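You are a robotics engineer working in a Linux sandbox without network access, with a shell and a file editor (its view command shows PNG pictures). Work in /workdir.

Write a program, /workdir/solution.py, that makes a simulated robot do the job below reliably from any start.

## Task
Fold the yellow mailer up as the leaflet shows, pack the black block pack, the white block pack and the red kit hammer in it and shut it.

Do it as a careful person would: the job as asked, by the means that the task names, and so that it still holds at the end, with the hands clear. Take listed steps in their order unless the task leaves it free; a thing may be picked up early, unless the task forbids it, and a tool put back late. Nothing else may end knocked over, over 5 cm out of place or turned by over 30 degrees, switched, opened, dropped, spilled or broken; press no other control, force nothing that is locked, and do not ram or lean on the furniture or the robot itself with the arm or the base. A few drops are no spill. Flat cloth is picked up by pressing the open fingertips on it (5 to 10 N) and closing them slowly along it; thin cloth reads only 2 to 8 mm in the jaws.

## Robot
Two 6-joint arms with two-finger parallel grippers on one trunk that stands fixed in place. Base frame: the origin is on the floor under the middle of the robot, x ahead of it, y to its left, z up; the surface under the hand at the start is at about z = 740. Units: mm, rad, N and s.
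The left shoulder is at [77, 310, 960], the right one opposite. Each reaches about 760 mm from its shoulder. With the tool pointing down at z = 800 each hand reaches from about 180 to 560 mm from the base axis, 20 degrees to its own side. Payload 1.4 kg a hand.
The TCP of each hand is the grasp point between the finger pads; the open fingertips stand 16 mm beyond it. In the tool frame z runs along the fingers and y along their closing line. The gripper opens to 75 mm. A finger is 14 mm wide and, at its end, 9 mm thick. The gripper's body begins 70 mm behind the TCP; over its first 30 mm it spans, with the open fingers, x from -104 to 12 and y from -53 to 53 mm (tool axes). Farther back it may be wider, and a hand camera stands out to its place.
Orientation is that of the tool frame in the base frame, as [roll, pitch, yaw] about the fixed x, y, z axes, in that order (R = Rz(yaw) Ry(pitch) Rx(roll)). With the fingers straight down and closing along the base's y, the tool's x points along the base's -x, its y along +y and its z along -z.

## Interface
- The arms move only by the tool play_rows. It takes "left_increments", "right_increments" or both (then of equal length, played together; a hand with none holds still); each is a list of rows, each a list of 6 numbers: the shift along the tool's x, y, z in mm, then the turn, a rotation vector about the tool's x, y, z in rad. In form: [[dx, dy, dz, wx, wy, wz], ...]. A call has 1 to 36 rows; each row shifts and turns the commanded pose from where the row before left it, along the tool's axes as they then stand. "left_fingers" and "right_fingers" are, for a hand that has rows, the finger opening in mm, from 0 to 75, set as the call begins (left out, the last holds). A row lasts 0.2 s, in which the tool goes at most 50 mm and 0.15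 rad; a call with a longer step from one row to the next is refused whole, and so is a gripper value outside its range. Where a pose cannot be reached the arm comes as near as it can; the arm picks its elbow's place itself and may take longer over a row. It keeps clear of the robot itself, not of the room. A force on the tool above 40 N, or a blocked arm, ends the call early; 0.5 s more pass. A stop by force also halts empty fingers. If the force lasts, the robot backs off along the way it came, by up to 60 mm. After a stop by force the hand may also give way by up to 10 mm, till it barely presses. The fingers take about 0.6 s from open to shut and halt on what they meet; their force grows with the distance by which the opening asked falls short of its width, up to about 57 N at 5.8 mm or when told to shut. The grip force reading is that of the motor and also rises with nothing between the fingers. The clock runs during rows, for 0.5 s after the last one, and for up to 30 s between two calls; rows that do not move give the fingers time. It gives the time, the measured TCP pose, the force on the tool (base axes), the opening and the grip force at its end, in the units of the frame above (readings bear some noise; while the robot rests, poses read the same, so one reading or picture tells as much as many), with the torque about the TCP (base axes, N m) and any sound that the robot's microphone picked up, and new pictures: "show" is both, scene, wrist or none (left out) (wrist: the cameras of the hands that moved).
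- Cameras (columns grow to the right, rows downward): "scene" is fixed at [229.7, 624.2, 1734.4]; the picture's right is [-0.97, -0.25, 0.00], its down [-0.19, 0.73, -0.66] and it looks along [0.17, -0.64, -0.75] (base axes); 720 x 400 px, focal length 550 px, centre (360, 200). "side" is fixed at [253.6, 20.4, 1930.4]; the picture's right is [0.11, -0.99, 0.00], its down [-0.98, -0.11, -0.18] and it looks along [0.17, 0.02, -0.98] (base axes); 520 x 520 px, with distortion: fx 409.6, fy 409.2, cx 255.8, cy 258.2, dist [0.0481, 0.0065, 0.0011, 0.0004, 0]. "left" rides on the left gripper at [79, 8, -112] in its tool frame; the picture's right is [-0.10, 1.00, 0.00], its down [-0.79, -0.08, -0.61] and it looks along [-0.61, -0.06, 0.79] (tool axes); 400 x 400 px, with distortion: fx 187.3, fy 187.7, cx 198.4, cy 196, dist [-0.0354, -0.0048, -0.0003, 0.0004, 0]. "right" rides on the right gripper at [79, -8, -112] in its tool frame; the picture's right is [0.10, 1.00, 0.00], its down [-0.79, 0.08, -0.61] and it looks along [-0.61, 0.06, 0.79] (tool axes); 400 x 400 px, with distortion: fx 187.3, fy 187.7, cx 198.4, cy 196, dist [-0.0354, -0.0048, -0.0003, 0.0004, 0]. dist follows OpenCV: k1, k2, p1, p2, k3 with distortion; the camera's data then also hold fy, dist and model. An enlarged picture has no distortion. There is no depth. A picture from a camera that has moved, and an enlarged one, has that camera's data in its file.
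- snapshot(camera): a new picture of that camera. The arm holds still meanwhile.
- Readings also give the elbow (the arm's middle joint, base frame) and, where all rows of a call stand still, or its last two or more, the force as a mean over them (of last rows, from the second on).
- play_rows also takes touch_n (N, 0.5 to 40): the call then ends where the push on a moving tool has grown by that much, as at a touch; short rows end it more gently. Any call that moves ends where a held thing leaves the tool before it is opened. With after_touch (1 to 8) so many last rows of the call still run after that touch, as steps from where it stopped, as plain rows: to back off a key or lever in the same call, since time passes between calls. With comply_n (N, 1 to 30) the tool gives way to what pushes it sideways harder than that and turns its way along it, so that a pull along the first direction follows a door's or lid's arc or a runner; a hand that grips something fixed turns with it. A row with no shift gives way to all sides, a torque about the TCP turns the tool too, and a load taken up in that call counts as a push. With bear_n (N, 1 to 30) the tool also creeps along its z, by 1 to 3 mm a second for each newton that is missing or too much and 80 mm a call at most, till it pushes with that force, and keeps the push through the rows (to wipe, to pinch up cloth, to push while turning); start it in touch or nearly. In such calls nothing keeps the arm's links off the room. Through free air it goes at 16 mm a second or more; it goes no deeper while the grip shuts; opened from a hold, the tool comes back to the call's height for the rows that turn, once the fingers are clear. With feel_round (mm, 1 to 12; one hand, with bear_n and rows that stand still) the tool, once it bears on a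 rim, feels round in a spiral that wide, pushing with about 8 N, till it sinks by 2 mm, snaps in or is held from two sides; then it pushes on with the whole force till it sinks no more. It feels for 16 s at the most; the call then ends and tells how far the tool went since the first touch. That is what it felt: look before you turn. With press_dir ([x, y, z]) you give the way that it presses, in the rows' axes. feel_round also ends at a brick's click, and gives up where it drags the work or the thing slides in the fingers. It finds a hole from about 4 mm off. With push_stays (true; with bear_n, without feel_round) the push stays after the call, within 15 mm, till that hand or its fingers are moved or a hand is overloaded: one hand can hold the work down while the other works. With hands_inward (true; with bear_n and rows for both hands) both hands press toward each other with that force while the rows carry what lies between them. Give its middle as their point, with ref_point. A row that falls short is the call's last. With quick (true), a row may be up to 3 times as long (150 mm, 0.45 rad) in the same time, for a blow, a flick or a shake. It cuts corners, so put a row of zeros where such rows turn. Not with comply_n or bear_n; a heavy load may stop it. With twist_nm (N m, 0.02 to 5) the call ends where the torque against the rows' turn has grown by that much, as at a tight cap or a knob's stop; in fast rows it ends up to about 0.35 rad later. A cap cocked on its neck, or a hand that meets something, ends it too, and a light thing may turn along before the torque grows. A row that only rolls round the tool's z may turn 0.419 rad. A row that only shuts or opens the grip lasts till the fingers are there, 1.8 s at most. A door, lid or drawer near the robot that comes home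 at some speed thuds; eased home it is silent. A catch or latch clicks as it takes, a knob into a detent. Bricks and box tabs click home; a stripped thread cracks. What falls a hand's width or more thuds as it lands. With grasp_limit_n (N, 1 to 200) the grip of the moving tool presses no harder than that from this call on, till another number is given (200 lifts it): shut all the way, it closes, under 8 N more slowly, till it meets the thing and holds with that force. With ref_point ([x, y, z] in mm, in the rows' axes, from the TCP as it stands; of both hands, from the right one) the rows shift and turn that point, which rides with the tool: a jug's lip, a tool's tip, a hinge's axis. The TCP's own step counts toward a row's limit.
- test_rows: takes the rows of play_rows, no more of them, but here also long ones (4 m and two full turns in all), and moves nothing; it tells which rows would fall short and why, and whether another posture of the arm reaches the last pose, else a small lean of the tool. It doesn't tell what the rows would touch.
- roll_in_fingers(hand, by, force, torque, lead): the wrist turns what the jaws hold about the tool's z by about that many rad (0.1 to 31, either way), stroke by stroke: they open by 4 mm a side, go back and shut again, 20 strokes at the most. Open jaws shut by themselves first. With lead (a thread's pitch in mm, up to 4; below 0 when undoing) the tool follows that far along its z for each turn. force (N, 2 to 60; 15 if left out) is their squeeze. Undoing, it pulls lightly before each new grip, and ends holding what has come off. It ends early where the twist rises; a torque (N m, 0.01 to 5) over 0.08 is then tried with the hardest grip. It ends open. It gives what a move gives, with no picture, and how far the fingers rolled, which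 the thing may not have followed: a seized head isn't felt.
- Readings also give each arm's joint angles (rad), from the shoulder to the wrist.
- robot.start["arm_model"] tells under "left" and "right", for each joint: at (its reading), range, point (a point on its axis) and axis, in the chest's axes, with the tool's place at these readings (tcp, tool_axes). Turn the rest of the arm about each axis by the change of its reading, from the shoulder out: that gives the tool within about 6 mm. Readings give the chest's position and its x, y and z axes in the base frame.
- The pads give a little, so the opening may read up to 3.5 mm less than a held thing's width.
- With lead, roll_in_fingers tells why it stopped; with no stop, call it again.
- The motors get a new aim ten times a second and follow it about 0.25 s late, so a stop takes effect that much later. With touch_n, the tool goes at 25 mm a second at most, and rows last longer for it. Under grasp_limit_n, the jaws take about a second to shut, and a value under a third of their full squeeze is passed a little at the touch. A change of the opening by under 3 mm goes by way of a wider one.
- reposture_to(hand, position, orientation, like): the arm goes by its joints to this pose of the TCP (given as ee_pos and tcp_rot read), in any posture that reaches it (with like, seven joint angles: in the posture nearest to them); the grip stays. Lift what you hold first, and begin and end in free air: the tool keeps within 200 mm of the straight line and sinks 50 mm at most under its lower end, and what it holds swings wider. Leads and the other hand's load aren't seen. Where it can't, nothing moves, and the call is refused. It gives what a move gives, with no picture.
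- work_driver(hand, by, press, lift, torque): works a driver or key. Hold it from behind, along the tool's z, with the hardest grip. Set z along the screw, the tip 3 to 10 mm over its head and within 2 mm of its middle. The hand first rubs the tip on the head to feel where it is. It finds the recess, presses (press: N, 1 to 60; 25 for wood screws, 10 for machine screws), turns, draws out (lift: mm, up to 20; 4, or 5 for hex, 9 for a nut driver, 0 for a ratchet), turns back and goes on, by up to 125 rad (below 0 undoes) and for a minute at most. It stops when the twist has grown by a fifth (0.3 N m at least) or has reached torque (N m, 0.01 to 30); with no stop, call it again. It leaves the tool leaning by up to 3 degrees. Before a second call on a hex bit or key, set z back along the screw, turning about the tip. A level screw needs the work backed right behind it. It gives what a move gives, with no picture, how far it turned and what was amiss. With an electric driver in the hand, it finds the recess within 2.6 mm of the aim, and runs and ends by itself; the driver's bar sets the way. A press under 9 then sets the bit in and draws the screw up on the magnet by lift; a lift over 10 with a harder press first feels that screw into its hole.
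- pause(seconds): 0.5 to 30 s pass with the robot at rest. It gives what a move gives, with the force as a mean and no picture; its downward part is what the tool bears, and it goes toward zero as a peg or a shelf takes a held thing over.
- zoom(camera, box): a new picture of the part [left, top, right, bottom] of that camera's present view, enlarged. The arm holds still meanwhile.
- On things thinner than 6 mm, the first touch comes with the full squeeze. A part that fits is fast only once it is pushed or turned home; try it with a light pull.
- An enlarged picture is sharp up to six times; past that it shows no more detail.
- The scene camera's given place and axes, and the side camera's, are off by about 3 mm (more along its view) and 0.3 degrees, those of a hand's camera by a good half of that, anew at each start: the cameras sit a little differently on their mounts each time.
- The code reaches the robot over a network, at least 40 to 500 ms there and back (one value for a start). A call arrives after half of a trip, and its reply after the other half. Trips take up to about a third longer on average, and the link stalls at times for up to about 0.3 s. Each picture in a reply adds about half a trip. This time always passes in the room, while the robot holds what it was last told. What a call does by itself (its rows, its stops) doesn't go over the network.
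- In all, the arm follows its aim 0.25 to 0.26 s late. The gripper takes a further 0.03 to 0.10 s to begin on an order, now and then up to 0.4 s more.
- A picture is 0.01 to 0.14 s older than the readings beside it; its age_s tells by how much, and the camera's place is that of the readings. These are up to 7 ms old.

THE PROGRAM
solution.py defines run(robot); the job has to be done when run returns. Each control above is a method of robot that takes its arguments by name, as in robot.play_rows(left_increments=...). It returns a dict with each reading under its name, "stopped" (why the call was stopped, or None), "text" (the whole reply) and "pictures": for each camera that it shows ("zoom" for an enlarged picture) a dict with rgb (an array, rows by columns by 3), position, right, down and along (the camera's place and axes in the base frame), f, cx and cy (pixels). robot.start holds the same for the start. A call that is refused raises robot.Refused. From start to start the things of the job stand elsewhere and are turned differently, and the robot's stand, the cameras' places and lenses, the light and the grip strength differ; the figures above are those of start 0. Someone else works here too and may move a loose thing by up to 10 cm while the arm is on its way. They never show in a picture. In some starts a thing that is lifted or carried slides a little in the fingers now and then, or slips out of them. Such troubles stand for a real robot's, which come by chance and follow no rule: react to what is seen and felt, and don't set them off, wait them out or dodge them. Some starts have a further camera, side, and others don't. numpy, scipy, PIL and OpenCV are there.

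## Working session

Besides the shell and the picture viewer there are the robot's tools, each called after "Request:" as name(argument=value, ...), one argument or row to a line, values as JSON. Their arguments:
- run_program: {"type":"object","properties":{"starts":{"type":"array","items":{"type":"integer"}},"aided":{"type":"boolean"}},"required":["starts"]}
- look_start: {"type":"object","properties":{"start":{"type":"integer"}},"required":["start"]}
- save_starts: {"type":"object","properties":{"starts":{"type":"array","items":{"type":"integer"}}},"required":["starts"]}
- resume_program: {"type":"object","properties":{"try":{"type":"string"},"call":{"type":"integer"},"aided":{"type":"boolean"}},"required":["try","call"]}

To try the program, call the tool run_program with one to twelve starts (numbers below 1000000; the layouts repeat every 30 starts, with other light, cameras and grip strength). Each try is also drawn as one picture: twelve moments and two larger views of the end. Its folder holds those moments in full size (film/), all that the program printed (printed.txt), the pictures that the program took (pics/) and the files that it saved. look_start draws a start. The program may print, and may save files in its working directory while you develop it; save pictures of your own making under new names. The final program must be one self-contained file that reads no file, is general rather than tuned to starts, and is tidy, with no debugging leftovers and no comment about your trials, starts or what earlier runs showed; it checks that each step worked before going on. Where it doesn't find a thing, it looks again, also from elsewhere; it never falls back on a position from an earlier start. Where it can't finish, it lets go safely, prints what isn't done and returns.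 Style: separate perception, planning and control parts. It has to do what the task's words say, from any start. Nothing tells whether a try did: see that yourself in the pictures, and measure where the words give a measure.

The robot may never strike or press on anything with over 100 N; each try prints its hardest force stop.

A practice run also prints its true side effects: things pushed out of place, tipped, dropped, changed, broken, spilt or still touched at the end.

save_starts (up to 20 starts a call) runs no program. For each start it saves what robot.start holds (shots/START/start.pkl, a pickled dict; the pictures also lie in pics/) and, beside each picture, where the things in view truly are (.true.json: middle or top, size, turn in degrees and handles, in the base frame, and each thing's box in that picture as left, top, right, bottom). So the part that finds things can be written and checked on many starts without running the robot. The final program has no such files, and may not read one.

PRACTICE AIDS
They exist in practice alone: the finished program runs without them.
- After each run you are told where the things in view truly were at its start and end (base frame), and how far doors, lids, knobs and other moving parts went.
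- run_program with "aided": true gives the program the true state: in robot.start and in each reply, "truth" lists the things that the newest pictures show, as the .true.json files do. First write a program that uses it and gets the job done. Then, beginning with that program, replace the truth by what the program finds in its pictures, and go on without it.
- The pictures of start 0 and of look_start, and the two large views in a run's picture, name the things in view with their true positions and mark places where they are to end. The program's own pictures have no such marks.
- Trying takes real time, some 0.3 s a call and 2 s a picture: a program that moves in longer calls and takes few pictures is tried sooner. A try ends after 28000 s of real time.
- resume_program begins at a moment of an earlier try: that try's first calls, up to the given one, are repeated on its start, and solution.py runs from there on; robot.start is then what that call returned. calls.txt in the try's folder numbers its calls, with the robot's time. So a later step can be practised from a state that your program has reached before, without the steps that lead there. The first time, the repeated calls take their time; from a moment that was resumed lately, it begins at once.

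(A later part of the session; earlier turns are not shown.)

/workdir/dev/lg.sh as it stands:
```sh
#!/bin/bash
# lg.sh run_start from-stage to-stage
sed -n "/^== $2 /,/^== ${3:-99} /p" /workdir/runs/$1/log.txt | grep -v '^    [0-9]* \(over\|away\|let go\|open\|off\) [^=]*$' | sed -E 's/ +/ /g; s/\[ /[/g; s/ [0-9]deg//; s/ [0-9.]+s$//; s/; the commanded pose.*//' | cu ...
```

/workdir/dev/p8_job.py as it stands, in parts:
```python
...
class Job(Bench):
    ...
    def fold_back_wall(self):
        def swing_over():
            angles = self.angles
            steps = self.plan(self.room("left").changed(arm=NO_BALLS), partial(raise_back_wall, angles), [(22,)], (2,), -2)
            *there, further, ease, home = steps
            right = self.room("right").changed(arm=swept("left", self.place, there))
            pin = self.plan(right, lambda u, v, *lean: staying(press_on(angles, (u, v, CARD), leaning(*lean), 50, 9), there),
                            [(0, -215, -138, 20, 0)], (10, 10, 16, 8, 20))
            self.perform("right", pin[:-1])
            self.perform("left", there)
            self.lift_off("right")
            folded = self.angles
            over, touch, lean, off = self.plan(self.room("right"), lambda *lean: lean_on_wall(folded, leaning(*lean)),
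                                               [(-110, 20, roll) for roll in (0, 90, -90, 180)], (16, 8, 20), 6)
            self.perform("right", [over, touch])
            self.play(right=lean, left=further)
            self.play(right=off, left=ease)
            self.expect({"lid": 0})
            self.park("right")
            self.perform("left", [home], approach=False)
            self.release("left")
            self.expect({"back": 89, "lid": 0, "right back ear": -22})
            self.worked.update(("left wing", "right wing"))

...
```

```bash
cd /workdir/dev; ./lg.sh 091_start9 5 7 | sed -n '8,48p' | grep -v 'plan\| down r\| close r\| swing r\| press r'; ./lg.sh 091_start14 11 12 | head -42 | grep -v ' down \| close \| swing \| press '
```

```text
202 t566 look l (402,-252,-10.1) 0.82 d(1,-3,-0.3)
 206 push l [-36 76 25] err [-8 -2 -2] w 0.1 lfe=154
 207 back l [-23 120 23] err [-2 1 -4] w 0.1 lfe=99
 208 away l [-30 181 77] err [2 1 -2] w 0.1 lfe=92
212 t603 look l (404,-252,-10.5) 0.82 d(2,-2,0.3) lfe=91[92]
 216 push l [41 82 22] err [0 13 -10] w 0.0 lfe=94 lbe=106 lw=108 M(11,-19,-4.3)
 217 back l [25 118 31] err [0 1 -5] w 0.0 lfe=92 lbe=62 lw=63 M(9,-14,-2.3)
222 t647 look l (412,-270,-12.6) 0.81 d(3,-4,0.2) lbe=62[62] lw=63[63] ro=-3[0]
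 226 push l [43 73 27] err [1 4 -5] w 0.0 B=71 lbe=146
 227 back l [24 116 32] err [-1 0 -3] w 0.0 lbe=93
 228 away l [21 180 78] err [2 -1 -4] w 0.0 lbe=87
232 t690 look l (411,-268,-12.1) 0.84 d(2,-3,-0.2) B=72[71] lbe=87[87] ro=-3[0]
== 6 rolling the left wall into its slots call 232 t690 cpu103
 235 nudge l [45 119 136] err [1 0 3] w 0.0 lw=70
 236 away l [88 206 132] err [1 -1 -5] w 0.0 B=83 lw=63
 237 tip r [-76 -57 60] err [1 -4 1] w 2.5 ro=12 M(-10,14,2.2)
 239 over l [-6 282 40] err [2 -1 4] w 0.0 lo=-2
 240 under l [-2 248 37] err [6 14 1] w 0.0 M(-10,10,2.2)
 241 level r [-76 -49 50] err [1 -6 2] w 2.5 lo=15 lt=8 li=7 ro=2
 242 roll l [0 185 114] err [8 3 4] w 0.0 F=89 lo=54
 243 roll l [-3 182 113] err [5 0 3] w 75.0 lo=76
 244 roll l [-1 146 115] err [7 15 2] w 74.6 lbe=90 lw=107 lo=90
 245 roll l [-1 112 93] err [7 11 -1] w 74.8 B=71 lbe=97 lw=67 lt=44 li=13
 246 roll l [-8 85 68] err [0 -3 4] w 74.9 lt=39 li=51
 247 roll l [-10 86 43] err [-2 -14 3] w 74.9 lbe=89 lt=25 li=82
 248 roll l [-10 89 39] err [-2 -10 4] w 66.0 lt=9 li=106
 249 roll l [-12 88 37] err [-4 -12 6] w 65.0 
 250 squeeze l [-10 91 38] err [-2 -14 10] w 63.4 li=108
 251 again l [-11 93 39] err [-3 -11 6] w 63.2 B=73 M(-10,14,2.2)
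 252 grip l [-10 95 38] err [-2 -10 5] w 63.4 lt=13
252 TROUBLE the left fingers do not hold what they should
266 t767 look l (403,-251,-8.9) 0.80 d(2,-2,-0.1) lbe=83[82] lo=52[54] lt=30[22] li=60[68]
 269 over r [-73 -78 81] err [-2 -1 3] w 36.2 li=68 M(-2,2,0.1)
== 11 folding the lid's wings and tuck call 418 t1097 cpu153
 plan l [32] 10 front@swing | 10 front@close
 place (424,-42,-7.0) slide 12 2 tuck@squeeze | 5 right wing@push
 425 tip l [-66 59 48] err [0 1 0] w 2.4 
 426 carry l [-44 103 48] err [2 -2 0] w 2.4 M(33,55,9.0)
 427 level l [-67 59 47] err [-1 1 -1] w 2.4 M(2,-1,-0.9)
431 t1122 look r (427,-46,-8.7) 0.79 d(-0,2,0.1) lt=84[81] rt=84[80]
 plan r [70. 5.] 5 right wing@push | 5 lid@squeeze
 434 push r [68 -75 134] err [-3 2 -5] w 66.0 L=-3 rw=127
 435 squeeze r [67 -77 137] err [0 0 -2] w 3.9 L=4 rw=172
 436 open r [69 -77 138] err [-2 -1 -1] w 65.5 L=-0 rw=122
 437 away r [70 -150 149] err [0 -1 0] w 65.5 rw=94
441 t1147 look r (428,-46,-8.7) 0.79 d(-0,1,0.1) rw=93[94] rt=84[81]
 plan r [32] 10 front@swing | 10 front@close
 place (400,-90,0.0) slide 23 1 tuck@squeeze | 5 left wing@push
 451 tip r [-65 -58 50] err [0 0 2] w 2.3 
 452 carry r [-73 -113 50] err [4 2 2] w 2.3 M(-15,-46,7.9)
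 453 level r [-66 -58 49] err [0 0 1] w 2.3 M(2,0,0.4)
 MOVED 454 black block pack [375.0, -117.0, 751.0] [414.0, -116.0, 751.0]
 MOVED 454 white block pack [399.0, -46.0, 751.0] [414.0, -42.0, 751.0]
 MOVED 454 red kit hammer [387.0, -84.0, 768.0] [414.0, -81.0, 768.0]
457 t1178 look l (406,-90,0.0) 0.75 d(-1,-1,-0.2) rt=84[81]
 plan l [70 0] 5 left wing@push | 5 lid@squeeze
 460 push l [70 76 133] err [-3 -1 -6] w 65.9 L=-2 lw=130
 461 squeeze l [66 77 134] err [-2 0 -5] w 4.6 L=2 lw=172
 462 open l [69 77 137] err [-4 1 -2] w 65.8 L=-1 lw=125
 463 away l [70 149 143] err [-3 0 -7] w 65.8 lw=93
467 t1203 look l (406,-90,-0.1) 0.77 d(-2,-1,0.7) L=-2[-1] lw=94[93]
 plan l [-36.] 4 tuck@squeeze | 9 left wing@swing
 472 squeeze l [63 67 225] err [-2 2 -2] w 1.9 L=5 T=24
```

```bash
cd /workdir/dev; for s in 3 5 9 10 11 12 14 15 17 18 19; do ./lg.sh 091_start$s 5 6 | grep -B2 -A0 'push l.*lbe=' | grep -v look | sed -E 's/^ +//; s/left //g; s/back ear/be/g' | tr '\n' ';' | cut -c1-210; echo " <$s"; done; ./lg.sh 091_start14 12 13 | head -24
```

```text
plan l [108. 62. 105. 118. 72. 90.] 6 be@push | 8 outer@back;219 push l [38 72 29] err [-1 2 -2] w 0.0 B=77 lbe=141;
 <3
plan l [116. 43. 88. 118. 68. 90.] 5 be@push | 8 be@over;254 push l [40 74 24] err [2 4 -5] w 0.1 B=77 lbe=145;
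 <5
plan l [110. 42. 52. 138. 43. 168.] 6 be@push | 6 front ear@back;216 push l [41 82 22] err [0 13 -10] w 0.0 lfe=94 lbe=106 lw=108 M(11,-19,-4.3);--;plan l [88 24 68 118 72 90] 7 reach@over | 9 outer@back;226 pu
 <9
plan l [108. 62. 115. 118. 68. 90.] 6 be@push | 9 be@back;240 push l [42 72 27] err [1 3 -4] w 0.1 B=73 lbe=145;
 <10
plan l [120. 42. 88. 118. 70. 90.] 5 be@push | 5 be@over;233 push l [42 75 27] err [3 5 -4] w 0.1 B=76 lbe=144;
 <11
plan l [114. 53. 75. 136. 47. 148.] 5 be@push | 6 wing@back;228 push l [40 69 29] err [-1 -1 -4] w 0.0 lbe=148;
 <12
plan l [108. 53. 78. 134. 48. 150.] 5 front ear@push | 6 front ear@back;240 push l [40 69 30] err [-1 0 -2] w 0.0 lbe=147;
 <14
plan l [110. 44. 58. 134. 56. 130.] 5 front ear@push | 5 front ear@back;228 push l [41 72 28] err [1 3 -4] w 0.0 lbe=146;
 <15
plan l [108. 58. 115. 118. 68. 90.] 6 be@push | 9 be@back;231 push l [40 72 26] err [1 2 -5] w 0.0 B=70 lbe=147;
 <17
plan l [104. 66. 115. 118. 68. 90.] 7 be@push | 9 be@back;228 push l [40 71 28] err [1 1 -3] w 0.0 B=75 lbe=144;
 <18
plan l [110. 49. 65. 118. 68. 90.] 7 be@push | 10 be@back;281 push l [42 73 26] err [4 3 -4] w 0.1 B=74 lbe=145;
 <19
== 12 shutting the lid call 481 t1244 cpu169
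 482 tip r [-68 -57 50] err [0 0 1] w 2.3 
 MOVED 483 black block pack [414.0, -116.0, 751.0] [404.0, -122.0, 751.0]
 MOVED 483 white block pack [414.0, -42.0, 751.0] [405.0, -48.0, 751.0]
 MOVED 483 red kit hammer [414.0, -81.0, 768.0] [405.0, -87.0, 768.0]
 483 carry r [-79 -60 50] err [1 1 1] w 2.3 M(-9,-4,-1.4)
 484 level r [-67 -58 49] err [1 -1 0] w 2.3 M(1,-1,-1.0)
491 t1268 look l (397,-95,-0.4) 0.82 d(-0,-1,0.4)
 plan l [104 43 -110 160 30 -80] 9 front@away | 10 tuck@fold
 plan r [-82 47 -80] 11 lid@away | 11 lid@enter
 494 lower l [26 2 226] err [5 2 -2] w 0.2 L=7 T=61
 495 lower l [-8 2 207] err [4 2 -2] w 0.2 B=91 L=12 T=70
 496 lower l [-43 2 180] err [0 2 -3] w 0.2 L=29
 497 lower l [-68 2 144] err [-3 2 -6] w 0.2 L=46
 498 lower l [-68 2 144] err [-3 2 -6] w 0.2 
 501 press r [43 -3 105] err [-1 -3 -5] w 0.1 
 502 fold l [-68 4 130] err [-4 4 -10] w 0.2 L=50 T=78
 502 fold r [39 -3 103] err [-3 -3 -6] w 0.1 
 503 fold l [-59 8 121] err [3 8 -7] w 0.2 L=53 T=84 M(9,2,-3.4)
 503 fold r [41 -2 106] err [0 -2 -2] w 0.1 
 504 fold l [-49 10 114] err [7 10 -5] w 0.2 T=92 M(15,3,-4.4)
 504 fold r [42 -1 104] err [2 -1 -3] w 0.1 
 505 fold l [-48 9 114] err [6 9 -3] w 0.2 T=96
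 505 fold r [42 -1 104] err [2 -1 -2] w 0.1 
```

```bash
cd /workdir/dev; wc -l p*.py x_dev.py; cat p0_geometry.py p1_card.py
```

```text
   274 p0_geometry.py
    94 p1_card.py
   375 p2_sight.py
   149 p3_things.py
   283 p4_room.py
   525 p5_moves.py
   138 p6_arms.py
   185 p7_bench.py
   382 p8_job.py
    12 p9_run.py
    33 planx.py
   118 x_dev.py
  2568 total
from contextlib import contextmanager, suppress
from copy import copy
from functools import cached_property, lru_cache, partial
from itertools import islice

import cv2
import numpy as np
from scipy.linalg import block_diag
from scipy.spatial.distance import cdist
from scipy.spatial.transform import Rotation

# ---------------------------------------------------------------- geometry

HANDS = ("left", "right")
SIGN = {"left": 1, "right": -1}
DOWN = np.diag([-1.0, 1.0, -1.0])
UP = np.array([0.0, 0.0, 1.0])


def unit(v):
    v = np.asarray(v, float)
    return v / np.linalg.norm(v)


def turn(axis, degrees):
    """Rotation matrix about an axis."""
    return cv2.Rodrigues(unit(axis) * np.radians(degrees))[0]


def rot_x(degrees):
    return turn((1, 0, 0), degrees)


def rot_y(degrees):
    return turn((0, 1, 0), degrees)


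def rot_z(degrees):
    return turn((0, 0, 1), degrees)


def rotvec(matrix):
    return Rotation.from_matrix(matrix[:3, :3]).as_rotvec()


def frame(rotation=np.eye(3), origin=(0, 0, 0)):
    pose = np.eye(4)
    pose[:3, :3] = rotation
    pose[:3, 3] = origin
    return pose


def inverse(pose):
    return frame(pose[:3, :3].T, -pose[:3, :3].T @ pose[:3, 3])


def apply(pose, points):
    return np.asarray(points, float) @ pose[:3, :3].T + pose[:3, 3]


def hinge(point, axis, degrees):
    """Rigid turn about a line."""
    rotation = turn(axis, degrees)
    return frame(rotation, np.asarray(point, float) - rotation @ point)


def nudge(values):
    """Small pose change from a shift (mm) and a rotation vector (degrees)."""
    return frame(cv2.Rodrigues(np.radians(np.array(values[3:6], float)))[0], values[:3])


def twist(before, after):
    """The small motion between two poses, as the shift of the base's origin and a rotation vector."""
    change = after @ inverse(before) - np.eye(4)
    return np.r_[change[:3, 3], change[2, 1], change[0, 2], change[1, 0]]


def shifted(pose, shift):
    return frame(origin=shift) @ pose


def backed(pose, distance):
    return pose @ frame(origin=(0, 0, -distance))


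def blend(a, b, share):
    step = cv2.Rodrigues(rotvec(a[:3, :3].T @ b[:3, :3]) * share)[0]
    return frame(a[:3, :3] @ step, a[:3, 3] + share * (b[:3, 3] - a[:3, 3]))


def gap(a, b):
    """Distance (mm) and angle (degrees) between two poses."""
    cosine = (np.trace(a[:3, :3].T @ b[:3, :3]) - 1) / 2
    return np.linalg.norm(a[:3, 3] - b[:3, 3]), np.degrees(np.arccos(np.clip(cosine, -1, 1)))


def wrench(force=(0, 0, 0), point=(0, 0, 0), moment=(0, 0, 0)):
    """A force (N) at a point and a moment (N mm), as force and moment about the origin."""
    return np.r_[force, np.cross(point, force) + moment].astype(float)


def move_wrench(pose, load):
    return wrench(pose[:3, :3] @ load[:3], pose[:3, 3], pose[:3, :3] @ load[3:])


def pointing(z, x):
    """The rotation whose z axis is `z` and whose x axis is nearest to `x`."""
    z = unit(z)
    y = unit(np.cross(z, x))
    return np.array([np.cross(y, z), y, z]).T


def heading(pose):
    return np.degrees(np.arctan2(pose[1, 0], pose[0, 0]))


def sin(degrees):
    return np.sin(np.radians(degrees))


def cos(degrees):
    return np.cos(np.radians(degrees))


def wrap(degrees):
    return (degrees + 180) % 360 - 180


# ---------------------------------------------------------------- arm model

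JOINT_POINTS = np.array([[60, 0, -41], [80, 0, 0], [80, 0, 264], [325, 0, 324], [364.5, 0, 250], [325, 0, 214.7]])
JOINT_AXES = np.array([[0, 0, 1], [0, 1, 0], [0, 1, 0], [0, 1, 0], [1, 0, 0], [0, 0, 1]], float)
JOINT_TWISTS = np.array([frame(np.cross(np.eye(3), axis), np.cross(point, axis)) - np.diag([0, 0, 0, 1])
                         for point, axis in zip(JOINT_POINTS, JOINT_AXES)])
JOINT_LOW = np.array([-148, -88, -88, -178, -88, -118.0])
JOINT_HIGH = np.array([148, 118, 85, -2, 88, 118.0])
JOINT_STIFFNESS = np.array([80, 80, 80, 10, 10, 10.0])
TIP = frame(origin=(0, 0, 16))
TIP_AT_REST = frame(DOWN, (281, 0, 83.7)) @ TIP


def read_joints(reply, hand):
    """Joint angles in degrees, counted alike for both arms from the model's rest posture."""
    angles = np.degrees(reply[hand + "_joint angles"])[[0, 1, 3, 4, 5, 6]] - [0, 0, 90, 90, 90, 0]
    return angles * [-SIGN[hand], 1, 1, 1, SIGN[hand], SIGN[hand]]


def read_tip(reply, hand):
    """Pose of the fingertips' middle as the motors give it."""
    rotation = Rotation.from_euler("xyz", reply[hand + "_tcp_rot"]).as_matrix()
    return frame(rotation, reply[hand + "_ee_pos"]) @ TIP


def link_frames(hand, joints):
    """The pose of each link, for one set of joint angles or many."""
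    pose, frames = frame(origin=(0, 300 * SIGN[hand], 960)), []
    for twist, angle in zip(JOINT_TWISTS, np.radians(joints).T):
        angle = angle[..., None, None]
        pose = pose @ (np.eye(4) + np.sin(angle) * twist + (1 - np.cos(angle)) * twist @ twist)
        frames.append(pose)
    return frames


def forward(hand, joints):
    return link_frames(hand, joints)[-1] @ TIP_AT_REST


def joint_torques(hand, joints, load):
    """What each motor bears (N m) for a load: force (N) and its moment about the base's origin (N mm)."""
    frames = np.stack(link_frames(hand, joints), -3)[..., :3, :]
    axes = (frames[..., :3] @ JOINT_AXES[..., None])[..., 0]
    points = (frames[..., :3] @ JOINT_POINTS[..., None])[..., 0] + frames[..., 3]
    return (axes * (load[..., None, 3:] - np.cross(points, load[..., None, :3]))).sum(-1) / 1000


def joint_bends(hand, joints, load):
    """How far (degrees) each joint gives way under a load."""
    return np.degrees(joint_torques(hand, joints, load) / JOINT_STIFFNESS)


def compliance(hand, joints):
    """How far (mm) the fingertips give way for each newton on them, as a matrix."""
    levers = np.array([joint_torques(hand, joints, wrench(axis, forward(hand, joints)[:3, 3])) for axis in np.eye(3)])
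    return 1000 * levers / JOINT_STIFFNESS @ levers.T


def solve_joints(hand, tip):
    """Closed-form joint angles for one or many fingertip poses, and the reach (mm) that the arm has to spare."""
    wrist = tip[..., :3, :] @ (-44, 0, -182.3, 1) - (60, 300 * SIGN[hand], 960)
    base = np.arctan2(wrist[..., 1], wrist[..., 0])
    r = tip[..., :3, :3] @ DOWN
    c, s = np.cos(base)[..., None], np.sin(base)[..., None]
    ahead, aside = c * r[..., 0, :] + s * r[..., 1, :], c * r[..., 1, :] - s * r[..., 0, :]
    pitch = np.arctan2(ahead[..., 2], r[..., 2, 2])
    yaw = -np.arcsin(np.clip(aside[..., 2], -1, 1))
    roll = np.arctan2(aside[..., 0], aside[..., 1])
    out = np.hypot(wrist[..., 0], wrist[..., 1]) - 20 + 74 * np.sin(pitch)
    up = wrist[..., 2] + 74 * np.cos(pitch)
    upper, lower, span = 264.0, np.hypot(245, 60), np.hypot(out, up)
    bend = np.arccos(np.clip((span ** 2 - upper ** 2 - lower ** 2) / (2 * upper * lower), -1, 1))
    shoulder = np.arctan2(out, up) - np.arctan2(lower * np.sin(bend), upper + lower * np.cos(bend))
    elbow = bend - np.arctan2(245, 60)
    joints = np.degrees(np.stack([base, shoulder, elbow, pitch - shoulder - elbow, yaw, roll], -1))
    return joints, upper + lower - span


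def reach_margin(hand, tip):
    """Room left to the nearest joint limit (degrees) or to the stretched arm (mm)."""
    joints, spare = solve_joints(hand, tip)
    return np.minimum(spare, np.minimum(joints - JOINT_LOW, JOINT_HIGH - joints).min(-1))


class ArmErrors:
    """How an arm differs from what its motors tell: the joints' zeros, the seat of its base, that of its camera."""

    SPREAD = np.r_[0.7, 1, 1, 2, 2, 3, 7, 7, 5, 0.6, 0.8, 0.3, 1.5, 2, 3.5, 0.15, 0.15, 0.15]

    def __init__(self, hand, values=np.zeros(18)):
        self.hand, self.values, self.zeros = hand, values, values[:6]
        foot = frame(origin=(60, 300 * SIGN[hand], 920))
        self.seat = foot @ nudge(values[6:12]) @ inverse(foot)

    def true_tip(self, joints):
        return self.seat @ forward(self.hand, joints + self.zeros)

    def true_camera(self, joints, mount):
        return self.true_tip(joints) @ nudge(self.values[12:]) @ mount

    def motor_joints(self, tip, load=np.zeros(6)):
        """The joint angles to command so that the soft arm truly comes to `tip` and there puts on `load`."""
        joints, _ = solve_joints(self.hand, inverse(self.seat) @ tip)
        return joints + joint_bends(self.hand, joints, load) - self.zeros


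def _chain(a, b, count, radius):
    return [(*p, radius) for p in np.linspace(a, b, count)]


ARM_BALLS = {
    1: np.array(_chain((80, 0, 40), (80, 0, 264), 5, 45)),
    2: np.array(_chain((110, 0, 315), (325, 0, 324), 7, 40)),
    3: np.array(_chain((365, 0, 250), (405, 0, 250), 2, 36) + [(365, 0, 295, 34)]),
}
BODY_BALLS = np.array(
    _chain((-44, 0, -112), (-44, 0, -190), 4, 32)
    + [(x, y, -85, 16) for x in (-88, -60, -32, -4) for y in (-32, 0, 32)]
    + _chain((10, 0, -135), (65, 0, -135), 4, 9) + [(88, 0, -134, 19), (-86, 0, -108, 20)])
FINGER_BALLS = np.array(
    [(-3, 4, -2, 4.5), (3, 4, -2, 4.5), (-13, 5, -13, 5), (2, 5, -13, 5), (-23, 6, -24, 6), (-10, 6, -24, 6),
     (2, 6, -24, 6), (-35, 9, -39, 9), (-17, 9, -39, 9), (0, 9, -39, 9), (-52, 12, -59, 12), (-28, 12, -58, 12),
     (-2, 12, -58, 12), (-72, 13, -71, 12), (-90, 13, -75, 12), (-45, 14, -76, 14), (-4, 14, -76, 14)], float)


def hand_balls(opening):
    """Spheres (x, y, z, radius) that cover a gripper, in the fingertips' frame."""
    finger = FINGER_BALLS + (0, opening / 2, 0, 0)
    return np.vstack([finger, finger * (1, -1, 1, 1), BODY_BALLS])


def moved_balls(pose, balls):
    middles = balls[..., :3] @ np.swapaxes(pose[..., :3, :3], -1, -2) + pose[..., None, :3, 3]
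    return np.concatenate([middles, np.broadcast_to(balls[..., 3:], (*middles.shape[:-1], 1))], -1)


def arm_balls(hand, joints, opening):
    """Spheres that cover an arm, the fingers' first, for one set of joint angles or many."""
    frames = link_frames(hand, joints)
    parts = [(frames[-1] @ TIP_AT_REST, hand_balls(opening))] + [(frames[i], b) for i, b in ARM_BALLS.items()]
    return np.concatenate([moved_balls(pose, balls) for pose, balls in parts], -2)


def ball_gap(a, b):
    a, b = a.reshape(-1, 4), b.reshape(-1, 4)
    return (cdist(a[:, :3], b[:, :3]) - a[:, None, 3] - b[None, :, 3]).min()


# ---------------------------------------------------------------- the mailer's shape
# Mailer frame: origin on the table under the floor's middle, x toward the lid, y to the left.

TABLE = 740.0
CARD = 2.8
SIDES = {"left": 1, "right": -1}


def table_place(x, y, yaw):
    return frame(rot_z(yaw), (x, y, TABLE))


def on_table(pose):
    return table_place(*pose[:2, 3], heading(pose))


class Panel:
    """A flat piece of the blank. Its own frame sits on its crease: x points away from the crease, z is up."""

    def __init__(self, parent, crease, outward, outline):
        self.parent = parent
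        along = np.array([*outward, 0.0])
        self.flat = frame(np.array([along, np.cross(UP, along), UP]).T, (*crease, CARD / 2))
        corners = apply(inverse(self.flat), [(*p, CARD / 2) for p in outline])
        edges = np.roll(corners, -1, 0) - corners
        self.corners = corners if np.cross(corners, edges)[:, 2].sum() > 0 else corners[::-1]
        edges = np.roll(self.corners, -1, 0) - self.corners
        self.normals = np.cross(edges, UP) / np.linalg.norm(edges, axis=1)[:, None]
        self.offsets = (self.normals * self.corners).sum(1)
        self.length = self.corners[:, 0].max()
        self.stiffness = 0.0274 * np.ptp(self.corners[abs(self.corners[:, 0]) < 1, 1]) if parent else 0

    def distance(self, points):
        """Distance from the card's surface of points given in the panel's frame."""
        outside = np.maximum((points @ self.normals.T - self.offsets).max(-1), 0)
        return np.hypot(outside, np.maximum(abs(points[..., 2]) - CARD / 2, 0))


def _panels():
    def both(half):
        return half + [(u, -v) for u, v in half[::-1]]

    panels = {
        "floor": Panel(None, (0, 0), (1, 0), both([(-66.5, 108), (66.5, 108)])),
        "front": Panel("floor", (-66.5, 0), (-1, 0), both([(-66.5, 106), (-137.7, 106)])),
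        "back": Panel("floor", (66.5, 0), (1, 0), both([(66.5, 105.5), (137.5, 105.5)])),
        "lid": Panel("back", (137.5, 0), (1, 0), both([(137.5, 98), (267.3, 98)])),
        "tuck": Panel("lid", (267.3, 0), (1, 0),
                      both([(267.3, 92.7), (310, 92.7), (319, 91), (326, 86), (330.7, 79), (332.5, 70)])),
    }
    ear = [(135.5, 106), (133, 143), (119.5, 167.5), (74, 167.5), (69.7, 163.5), (69.7, 106)]
    wing = [(142, 98), (142, 104), (144.5, 113), (152.5, 128), (171, 145), (194.5, 159), (239, 159), (260, 98)]
    for side, s in SIDES.items():
        def add(name, parent, crease, outline):
            panels[f"{side} {name}"] = Panel(parent, (crease[0], s * crease[1]), (0, s), [(u, s * v) for u, v in outline])

        add("front ear", "front", (-66.5, 106), [(-u, v) for u, v in ear])
        add("back ear", "back", (66.5, 106), ear)
        add("wing", "lid", (137.5, 98), wing)
        add("outer", "floor", (0, 108), [(-68.2, 108), (-68.2, 180.2), (68.2, 180.2), (68.2, 108)])
        add("top", f"{side} outer", (0, 180.2), [(-64, 180.2), (-64, 186), (64, 186), (64, 180.2)])
        add("inner", f"{side} top", (0, 186), [(-64, 186), (-61, 255.3), (61, 255.3), (64, 186)])
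    return panels


PANELS = _panels()


@lru_cache(4000)
def _crease_frames(angles):
    frames = {}
    for (name, panel), angle in zip(PANELS.items(), angles):
        base = frames[panel.parent] @ inverse(PANELS[panel.parent].flat) if panel.parent else np.eye(4)
        c, s = cos(angle), sin(angle)
        frames[name] = base @ panel.flat @ frame([[c, 0, -s], [0, 1, 0], [s, 0, c]])
    return frames


def crease_frames(angles):
    """Every panel's frame in the mailer frame, for crease angles in degrees (flat where none is given)."""
    return _crease_frames(tuple(angles.get(name, 0) for name in PANELS))


def set_angle(most):
    """The angle that a crease keeps after it was folded this far."""
    return max(0.0, 0.557 * most - 7)


def crease_moment(name, angle, kept=0.0):
    """The moment (N mm) that holds a crease at this angle, if it has kept the angle `kept` so far."""
    elastic = max(12.6, 7 + 0.443 * abs(angle))
    return PANELS[name].stiffness * np.clip(angle - kept, -elastic, elastic)
```

```bash
cd /workdir/dev; cat p6_arms.py p7_bench.py
```

```text
# ---------------------------------------------------------------- control

class Trouble(Exception):
    """A step did not go as planned."""


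class Arms:
    """Moves the fingertips along true poses in the base frame, allowing for the arms' errors and softness."""

    def __init__(self, robot, errors):
        self.robot, self.reply, self.errors, self.heard = robot, robot.start, errors, ""
        self.command = {hand: read_tip(self.reply, hand) for hand in HANDS}
        self.load = {hand: NO_LOAD for hand in HANDS}
        self.adrift = set()

    def call(self, control, **arguments):
        try:
            reply = getattr(self.robot, control)(**arguments)
        except self.robot.Refused as refusal:
            raise Trouble(str(refusal)) from refusal
        if "time" in reply:
            self.reply = reply
            self.heard += "".join(line for line in reply["text"].splitlines() if line.startswith("heard"))
        return reply

    def joints(self, hand):
        return read_joints(self.reply, hand)

    def tip(self, hand):
        return self.errors[hand].true_tip(self.joints(hand))

    def width(self, hand):
        return self.reply[hand + "_width"]

    def balls(self, hand):
        return arm_balls(hand, self.joints(hand) + self.errors[hand].zeros, self.width(hand))

    def view(self, camera, picture):
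        """A picture that was taken just now, made ready for measuring."""
        arms = np.vstack([arm_balls(hand, self.joints(hand), self.width(hand)) if hand == camera else self.balls(hand)
                          for hand in HANDS])
        if camera not in HANDS:
            return View(picture, arms)
        view = View(picture, arms, camera, self.joints(camera), read_tip(self.reply, camera))
        view.camera = self.errors[camera].true_camera(view.joints, view.mount)
        return view

    def snapshot(self, camera):
        return self.view(camera, self.call("snapshot", camera=camera)["pictures"][camera])

    def aim(self, hand):
        """The true pose that the hand is told to hold, less the lead that makes its load."""
        joints = solve_joints(hand, self.command[hand])[0]
        bend = np.zeros(6)
        for _ in range(3):
            bend = joint_bends(hand, joints - bend + self.errors[hand].zeros, self.load[hand])
        return self.errors[hand].true_tip(joints - bend)

    def shortfall(self, hand, direction):
        """The further force along a direction that would bring the fingertips level with their aim."""
        return direction @ (self.aim(hand) - self.tip(hand))[:3, 3] / (direction @ compliance(hand, self.joints(hand)) @ direction)

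    def follow(self, paths, pace=10, least=1, **options):
        """Play ways, given in the base frame, for one hand or for both in step; raises Trouble where the robot stops."""
        last, poses = [Way(self.aim(hand), self.load[hand]) for hand in paths], {hand: [] for hand in paths}
        for ways in zip(*paths.values()):
            strides = np.max([(*gap(a.pose, b.pose), np.linalg.norm(b.load[:3] - a.load[:3])) for a, b in zip(last, ways)], 0)
            count = int(np.ceil(max(*strides / (pace, 6.5, 2), 0.1)))
            for hand, a, b in zip(paths, last, ways):
                for share in np.arange(1, count + 1) / count:
                    joints = self.errors[hand].motor_joints(blend(a.pose, b.pose, share), a.load + share * (b.load - a.load))
                    poses[hand].append(forward(hand, joints))
                self.load[hand] = b.load
            last = ways
        self.send({hand: rows + rows[-1:] * (least - len(rows)) for hand, rows in poses.items()}, **options)

    def send(self, poses, **options):
        count = max(map(len, poses.values()))
        for first in range(0, count, 36):
            increments, ends = {}, {}
            for hand, row_poses in poses.items():
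                chain = [self.command[hand], *row_poses[first:first + 36]]
                changes = [TIP @ inverse(a) @ b @ inverse(TIP) for a, b in zip(chain, chain[1:])]
                increments[hand + "_increments"] = [[float(x) for x in (*change[:3, 3], *rotvec(change))] for change in changes]
                ends[hand] = chain[-1]
            reply = self.call("play_rows", **increments, **options)
            self.command.update(ends)
            if reply["stopped"] or "out of reach" in reply["text"]:
                self.adrift.update(poses)
            if reply["stopped"]:
                for hand in poses:
                    self.command[hand], self.load[hand] = read_tip(reply, hand), NO_LOAD
                raise Trouble(reply["stopped"])

    def realign(self, hand):
        """In free air: where the robot's commanded pose may have parted from the one kept here, make them one again."""
        distance, angle = gap(self.command[hand], read_tip(self.reply, hand))
        if hand in self.adrift or distance > 9 or angle > 3:
            if distance > 25:
                self.command[hand] = read_tip(self.reply, hand)
            pose = self.command[hand] @ inverse(TIP)
            self.call("reposture_to", hand=hand, position=pose[:3, 3].tolist(), like=list(self.reply[hand + "_joint angles"]),
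                      orientation=Rotation.from_matrix(pose[:3, :3]).as_euler("xyz").tolist())
            self.adrift.discard(hand)

    def play(self, place, **steps):
        """Carry out a step, planned in the frame `place`, for one hand or one for each, and check how it ends."""
        options, paths = {}, {}
        for hand, step in steps.items():
            paths[hand] = [Way(place @ way.pose, move_wrench(place, way.load)) for way in step.ways]
            if step.fingers is not None:
                options[hand + "_fingers"] = float(step.fingers)
            if step.grip:
                options["grasp_limit_n"] = step.grip
        self.follow(paths, min(step.pace for step in steps.values()), max(step.rows for step in steps.values()), **options)
        for hand, step in steps.items():
            if step.holds and not step.holds[0] < self.width(hand) < step.holds[1]:
                raise Trouble(f"the {hand} fingers do not hold what they should")
            if gap(self.aim(hand), self.tip(hand))[0] > step.slack:
                raise Trouble(f"the {hand} hand is held back")
            if step.hold:
                self.call("pause", seconds=step.hold)

    def glide(self, hand, stations, opening=None):
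        """Go through free air by the joints, past stations given as true poses."""
        joints, poses = solve_joints(hand, self.command[hand])[0], []
        for station in stations:
            target = self.errors[hand].motor_joints(station, NO_LOAD)
            fine = [forward(hand, q) for q in np.linspace(joints, target, 9)]
            strides = np.array([gap(a, b) for a, b in zip(fine, fine[1:])]).max(0) * 8
            count = int(np.ceil(max(strides[0] / 35, strides[1] / 7.5, 0.1)))
            poses += [forward(hand, q) for q in np.linspace(joints, target, count + 1)[1:]]
            joints = target
        self.load[hand] = NO_LOAD
        self.send({hand: poses}, **({} if opening is None else {hand + "_fingers": float(opening)}))
        self.realign(hand)


# ---------------------------------------------------------------- control: two hands at one mailer

OTHER = {"left": "right", "right": "left"}
PARK = {"left": frame(rot_y(-10) @ DOWN, (330, 360, 980)), "right": frame(rot_y(-10) @ DOWN, (330, -500, 980))}
TABLE_POINTS = np.array([(x, y) for x in (350, 530) for y in (-260, -80, 100, 280, 420)])


class Bench:
    """Joins what is seen, planned and done: it keeps the picture of the mailer true while the hands work on it."""

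    def __init__(self, robot):
        self.sight = Sight()
        self.arms = Arms(robot, self.sight.errors)
        self.first_views = [self.arms.view(*entry) for entry in robot.start["pictures"].items()]
        self.mounts = {view.hand: view.mount for view in self.first_views}
        self.fixed_cameras = [name for name in robot.start["pictures"] if name not in HANDS]
        self.clutter, self.holder, self.worked, self.lying = None, None, set(), {}

    @property
    def place(self):
        return self.sight.place

    @property
    def angles(self):
        return self.sight.angles

    def expect(self, angles):
        """Note the angles that creases should have by now; those that change will be measured with more care."""
        self.worked.update(name for name, angle in angles.items() if abs(angle - self.angles[name]) > 4)
        self.sight.angles = {**self.angles, **angles}

    def room(self, hand):
        return Room(self.sight.errors[hand], self.place, self.angles, self.clutter, self.arms.balls(OTHER[hand]))

    def go(self, hand, pose, opening=None, cargo=NO_BALLS):
        if gap(self.arms.aim(hand), pose) < (1, 1) and opening is None:
            return
        width = self.arms.width(hand)
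        stations = self.room(hand).route(self.arms.aim(hand), pose, width, width if opening is None else opening, cargo)
        if stations is None:
            raise Trouble(f"the {hand} hand finds no free way")
        self.arms.glide(hand, stations, opening)

    def park(self, hand):
        if self.holder == hand:
            self.release(hand)
        self.go(hand, PARK[hand])

    def plan(self, room, make, seeds, strides, enough=8):
        """The steps that `make` gives for the values, near some seeds, that leave room enough."""
        steps = make(*search(lambda *values: room.score(make(*values)), seeds, strides, enough)[0])
        least, what, step = min(room.margins(steps))
        if least < -4:
            raise Trouble(f"the {room.hand} hand has no room for '{step}' because of {what}")
        return steps

    def play(self, **steps):
        for way in (way for step in steps.values() for way in step.ways if way.angles):
            self.expect(way.angles)
        self.arms.play(self.place, **steps)

    def perform(self, hand, steps, approach=True):
        if approach:
            self.go(hand, self.place @ steps[0].ways[0].pose, steps[0].fingers)
        for step in steps:
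            self.play(**{hand: step})

    def attempt(self, hand, make, seeds, strides, enough=8):
        self.perform(hand, self.plan(self.room(hand), make, seeds, strides, enough))

    def steer(self, lead, direction, limits, extra=0.0, **steps):
        """Play steps in short stretches, and let one hand push harder along a direction for as long as it lags."""
        for first in [*range(0, len(steps[lead].ways), 3), -1]:
            parts = {hand: Step(step.name, step.ways[first:][:3]) for hand, step in steps.items()}
            along = direction(parts[lead].ways[-1].angles)
            parts[lead].ways = [Way(way.pose, way.load + wrench(extra * along, way.pose[:3, 3]), way.angles)
                                for way in parts[lead].ways]
            self.play(**parts)
            extra = np.clip(extra + 0.8 * self.arms.shortfall(lead, self.place[:3, :3] @ along), *limits)
        return extra

    def stance(self, hand):
        """Where a hand is told to be and what it puts on, in the mailer's frame."""
        return Way(inverse(self.place) @ self.arms.aim(hand), move_wrench(inverse(self.place), self.arms.load[hand]))

    def hold(self, hand, to):
        """Hold the box down by its front wall, with that wall at this angle."""
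        if self.holder != hand:
            self.park(OTHER[hand])
            self.attempt(hand, partial(hold_front_wall, self.angles, hand, to), [(32,)], (3,), 5)
            self.holder, pose = hand, self.stance(hand).pose
            self.play(**{hand: Step("press", [Way(pose, pressing(5, pose[:3, 3]))], holds=ON_CARD)})

    def carry(self, hand, target):
        """Slide the mailer to another place by the panel that a hand holds."""
        stance, grip = self.stance(hand), inverse(self.place) @ self.arms.tip(hand)
        moves = [blend(np.eye(4), inverse(self.place) @ target, share) for share in np.linspace(0, 1, 8)]
        shift = (moves[-1] @ stance.pose - stance.pose)[:3, 3]
        pull = (1.2 - 0.3 * stance.load[2]) * shift / max(np.linalg.norm(shift), 15)
        ways = [Way(move @ stance.pose, move_wrench(move, stance.load)) for move in moves]
        ways = [Way(way.pose, way.load + wrench(pull, way.pose[:3, 3])) for way in ways[1:]] + ways[-1:]
        try:
            self.play(**{hand: Step("carry", ways, holds=(0.5, 12))})
        finally:
            self.sight.place = on_table(self.arms.tip(hand) @ inverse(grip))

    @contextmanager
    def tilted(self, tilt):
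        """While this lasts, the holding hand keeps the box tilted so, and does not press it down."""
        level = self.stance(self.holder)
        self.play(**{self.holder: Step("tip", [Way(level.pose), Way(tilt @ level.pose)], pace=6, holds=ON_CARD)})
        yield
        self.play(**{self.holder: Step("level", [Way(level.pose), level], pace=6, holds=ON_CARD)})

    @property
    def carrying_tilt(self):
        """While the held box has its left flap out, that flap has to pass over what lies beside it."""
        return tipping("left", 9 if self.holder and not self.sight.locked else 0)

    def move_box(self, target):
        if max(gap(self.place, target) / np.array([6, 2])) > 1:
            with self.tilted(self.carrying_tilt):
                self.carry(self.holder, target)

    def release(self, hand, opening=50):
        self.holder = None
        self.perform(hand, let_go(self.stance(hand), opening), approach=False)

    def lift_off(self, hand):
        pose = self.stance(hand).pose
        self.play(**{hand: Step("off", [Way(shifted(pose, z * UP)) for z in (0, 12, 60)])})

    def withdraw(self):
        """After trouble: stop pushing, let go, and take both hands away from the mailer."""
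        self.expect({name: max(self.sight.measured[name], set_angle(self.angles[name])) for name in self.worked})
        for hand in sorted(HANDS, key=lambda hand: hand == self.holder):
            if self.room(hand).clearance(solve_joints(hand, self.arms.aim(hand)[None])[0], self.arms.width(hand)) < 12:
                with suppress(Trouble):
                    width = self.arms.width(hand)
                    self.arms.follow({hand: [Way(self.arms.tip(hand))]}, least=3,
                                     **{hand + "_fingers": min(75.0, width + 25 * (width > 0.5))})
                    self.arms.follow({hand: [Way(pose) for pose in self.room(hand).way_out(self.arms.aim(hand), self.arms.width(hand))]})
            with suppress(Trouble):
                self.go(hand, PARK[hand])
        self.holder = None

    def picture_from(self, hand, pose):
        self.go(hand, pose, 75)
        return self.arms.snapshot(hand)

    def view_over(self, point):
        """A picture from the left hand that looks down on a point."""
        pose = overhead_view(self.room("left"), self.mounts["left"], self.arms.aim("left"), np.array(point))
        if pose is None:
            raise Trouble("the left hand cannot look there")
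        return self.picture_from("left", pose)

    def spot(self, name):
        """Find an item: where it lay last, or else anywhere on the table."""
        item, last = ITEMS[name], self.lying[name][:2, 3]
        for middle in [last, *sorted(TABLE_POINTS, key=lambda point: np.linalg.norm(point - last))]:
            with suppress(Trouble):
                pose, fit = item.find(self.view_over((*middle, BOARD)), BOARD, middle, 130)
                if fit > 0.7 * item.sure and np.linalg.norm(pose[:2, 3] - middle) > 40:
                    pose, fit = item.find(self.view_over(pose[:3, 3]), BOARD, pose[:2, 3], 40)
                if fit > item.sure:
                    self.lying[name] = pose
                    return pose
        raise Trouble(f"the {name} is not to be found")

    def look(self, hand, count=2):
        """Measure the mailer's place and creases with a hand's camera; look for it farther off if it is not where expected."""
        for shift in (0, 60, 150):
            if shift:
                views = views + [self.arms.snapshot(camera) for camera in self.fixed_cameras]
                self.sight.place = locate(views, self.place, self.angles, shift, shift / 3)
            expected = self.sight.loosened(self.worked)
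            poses = telling_views(self.room(hand), self.mounts[hand], self.arms.aim(hand), expected.mailer_variance(), count)
            views = [self.picture_from(hand, pose) for pose in poses]
            if views and self.sight.measure(views, self.worked):
                self.worked = set()
                return
        raise Trouble("the mailer cannot be made out")
```

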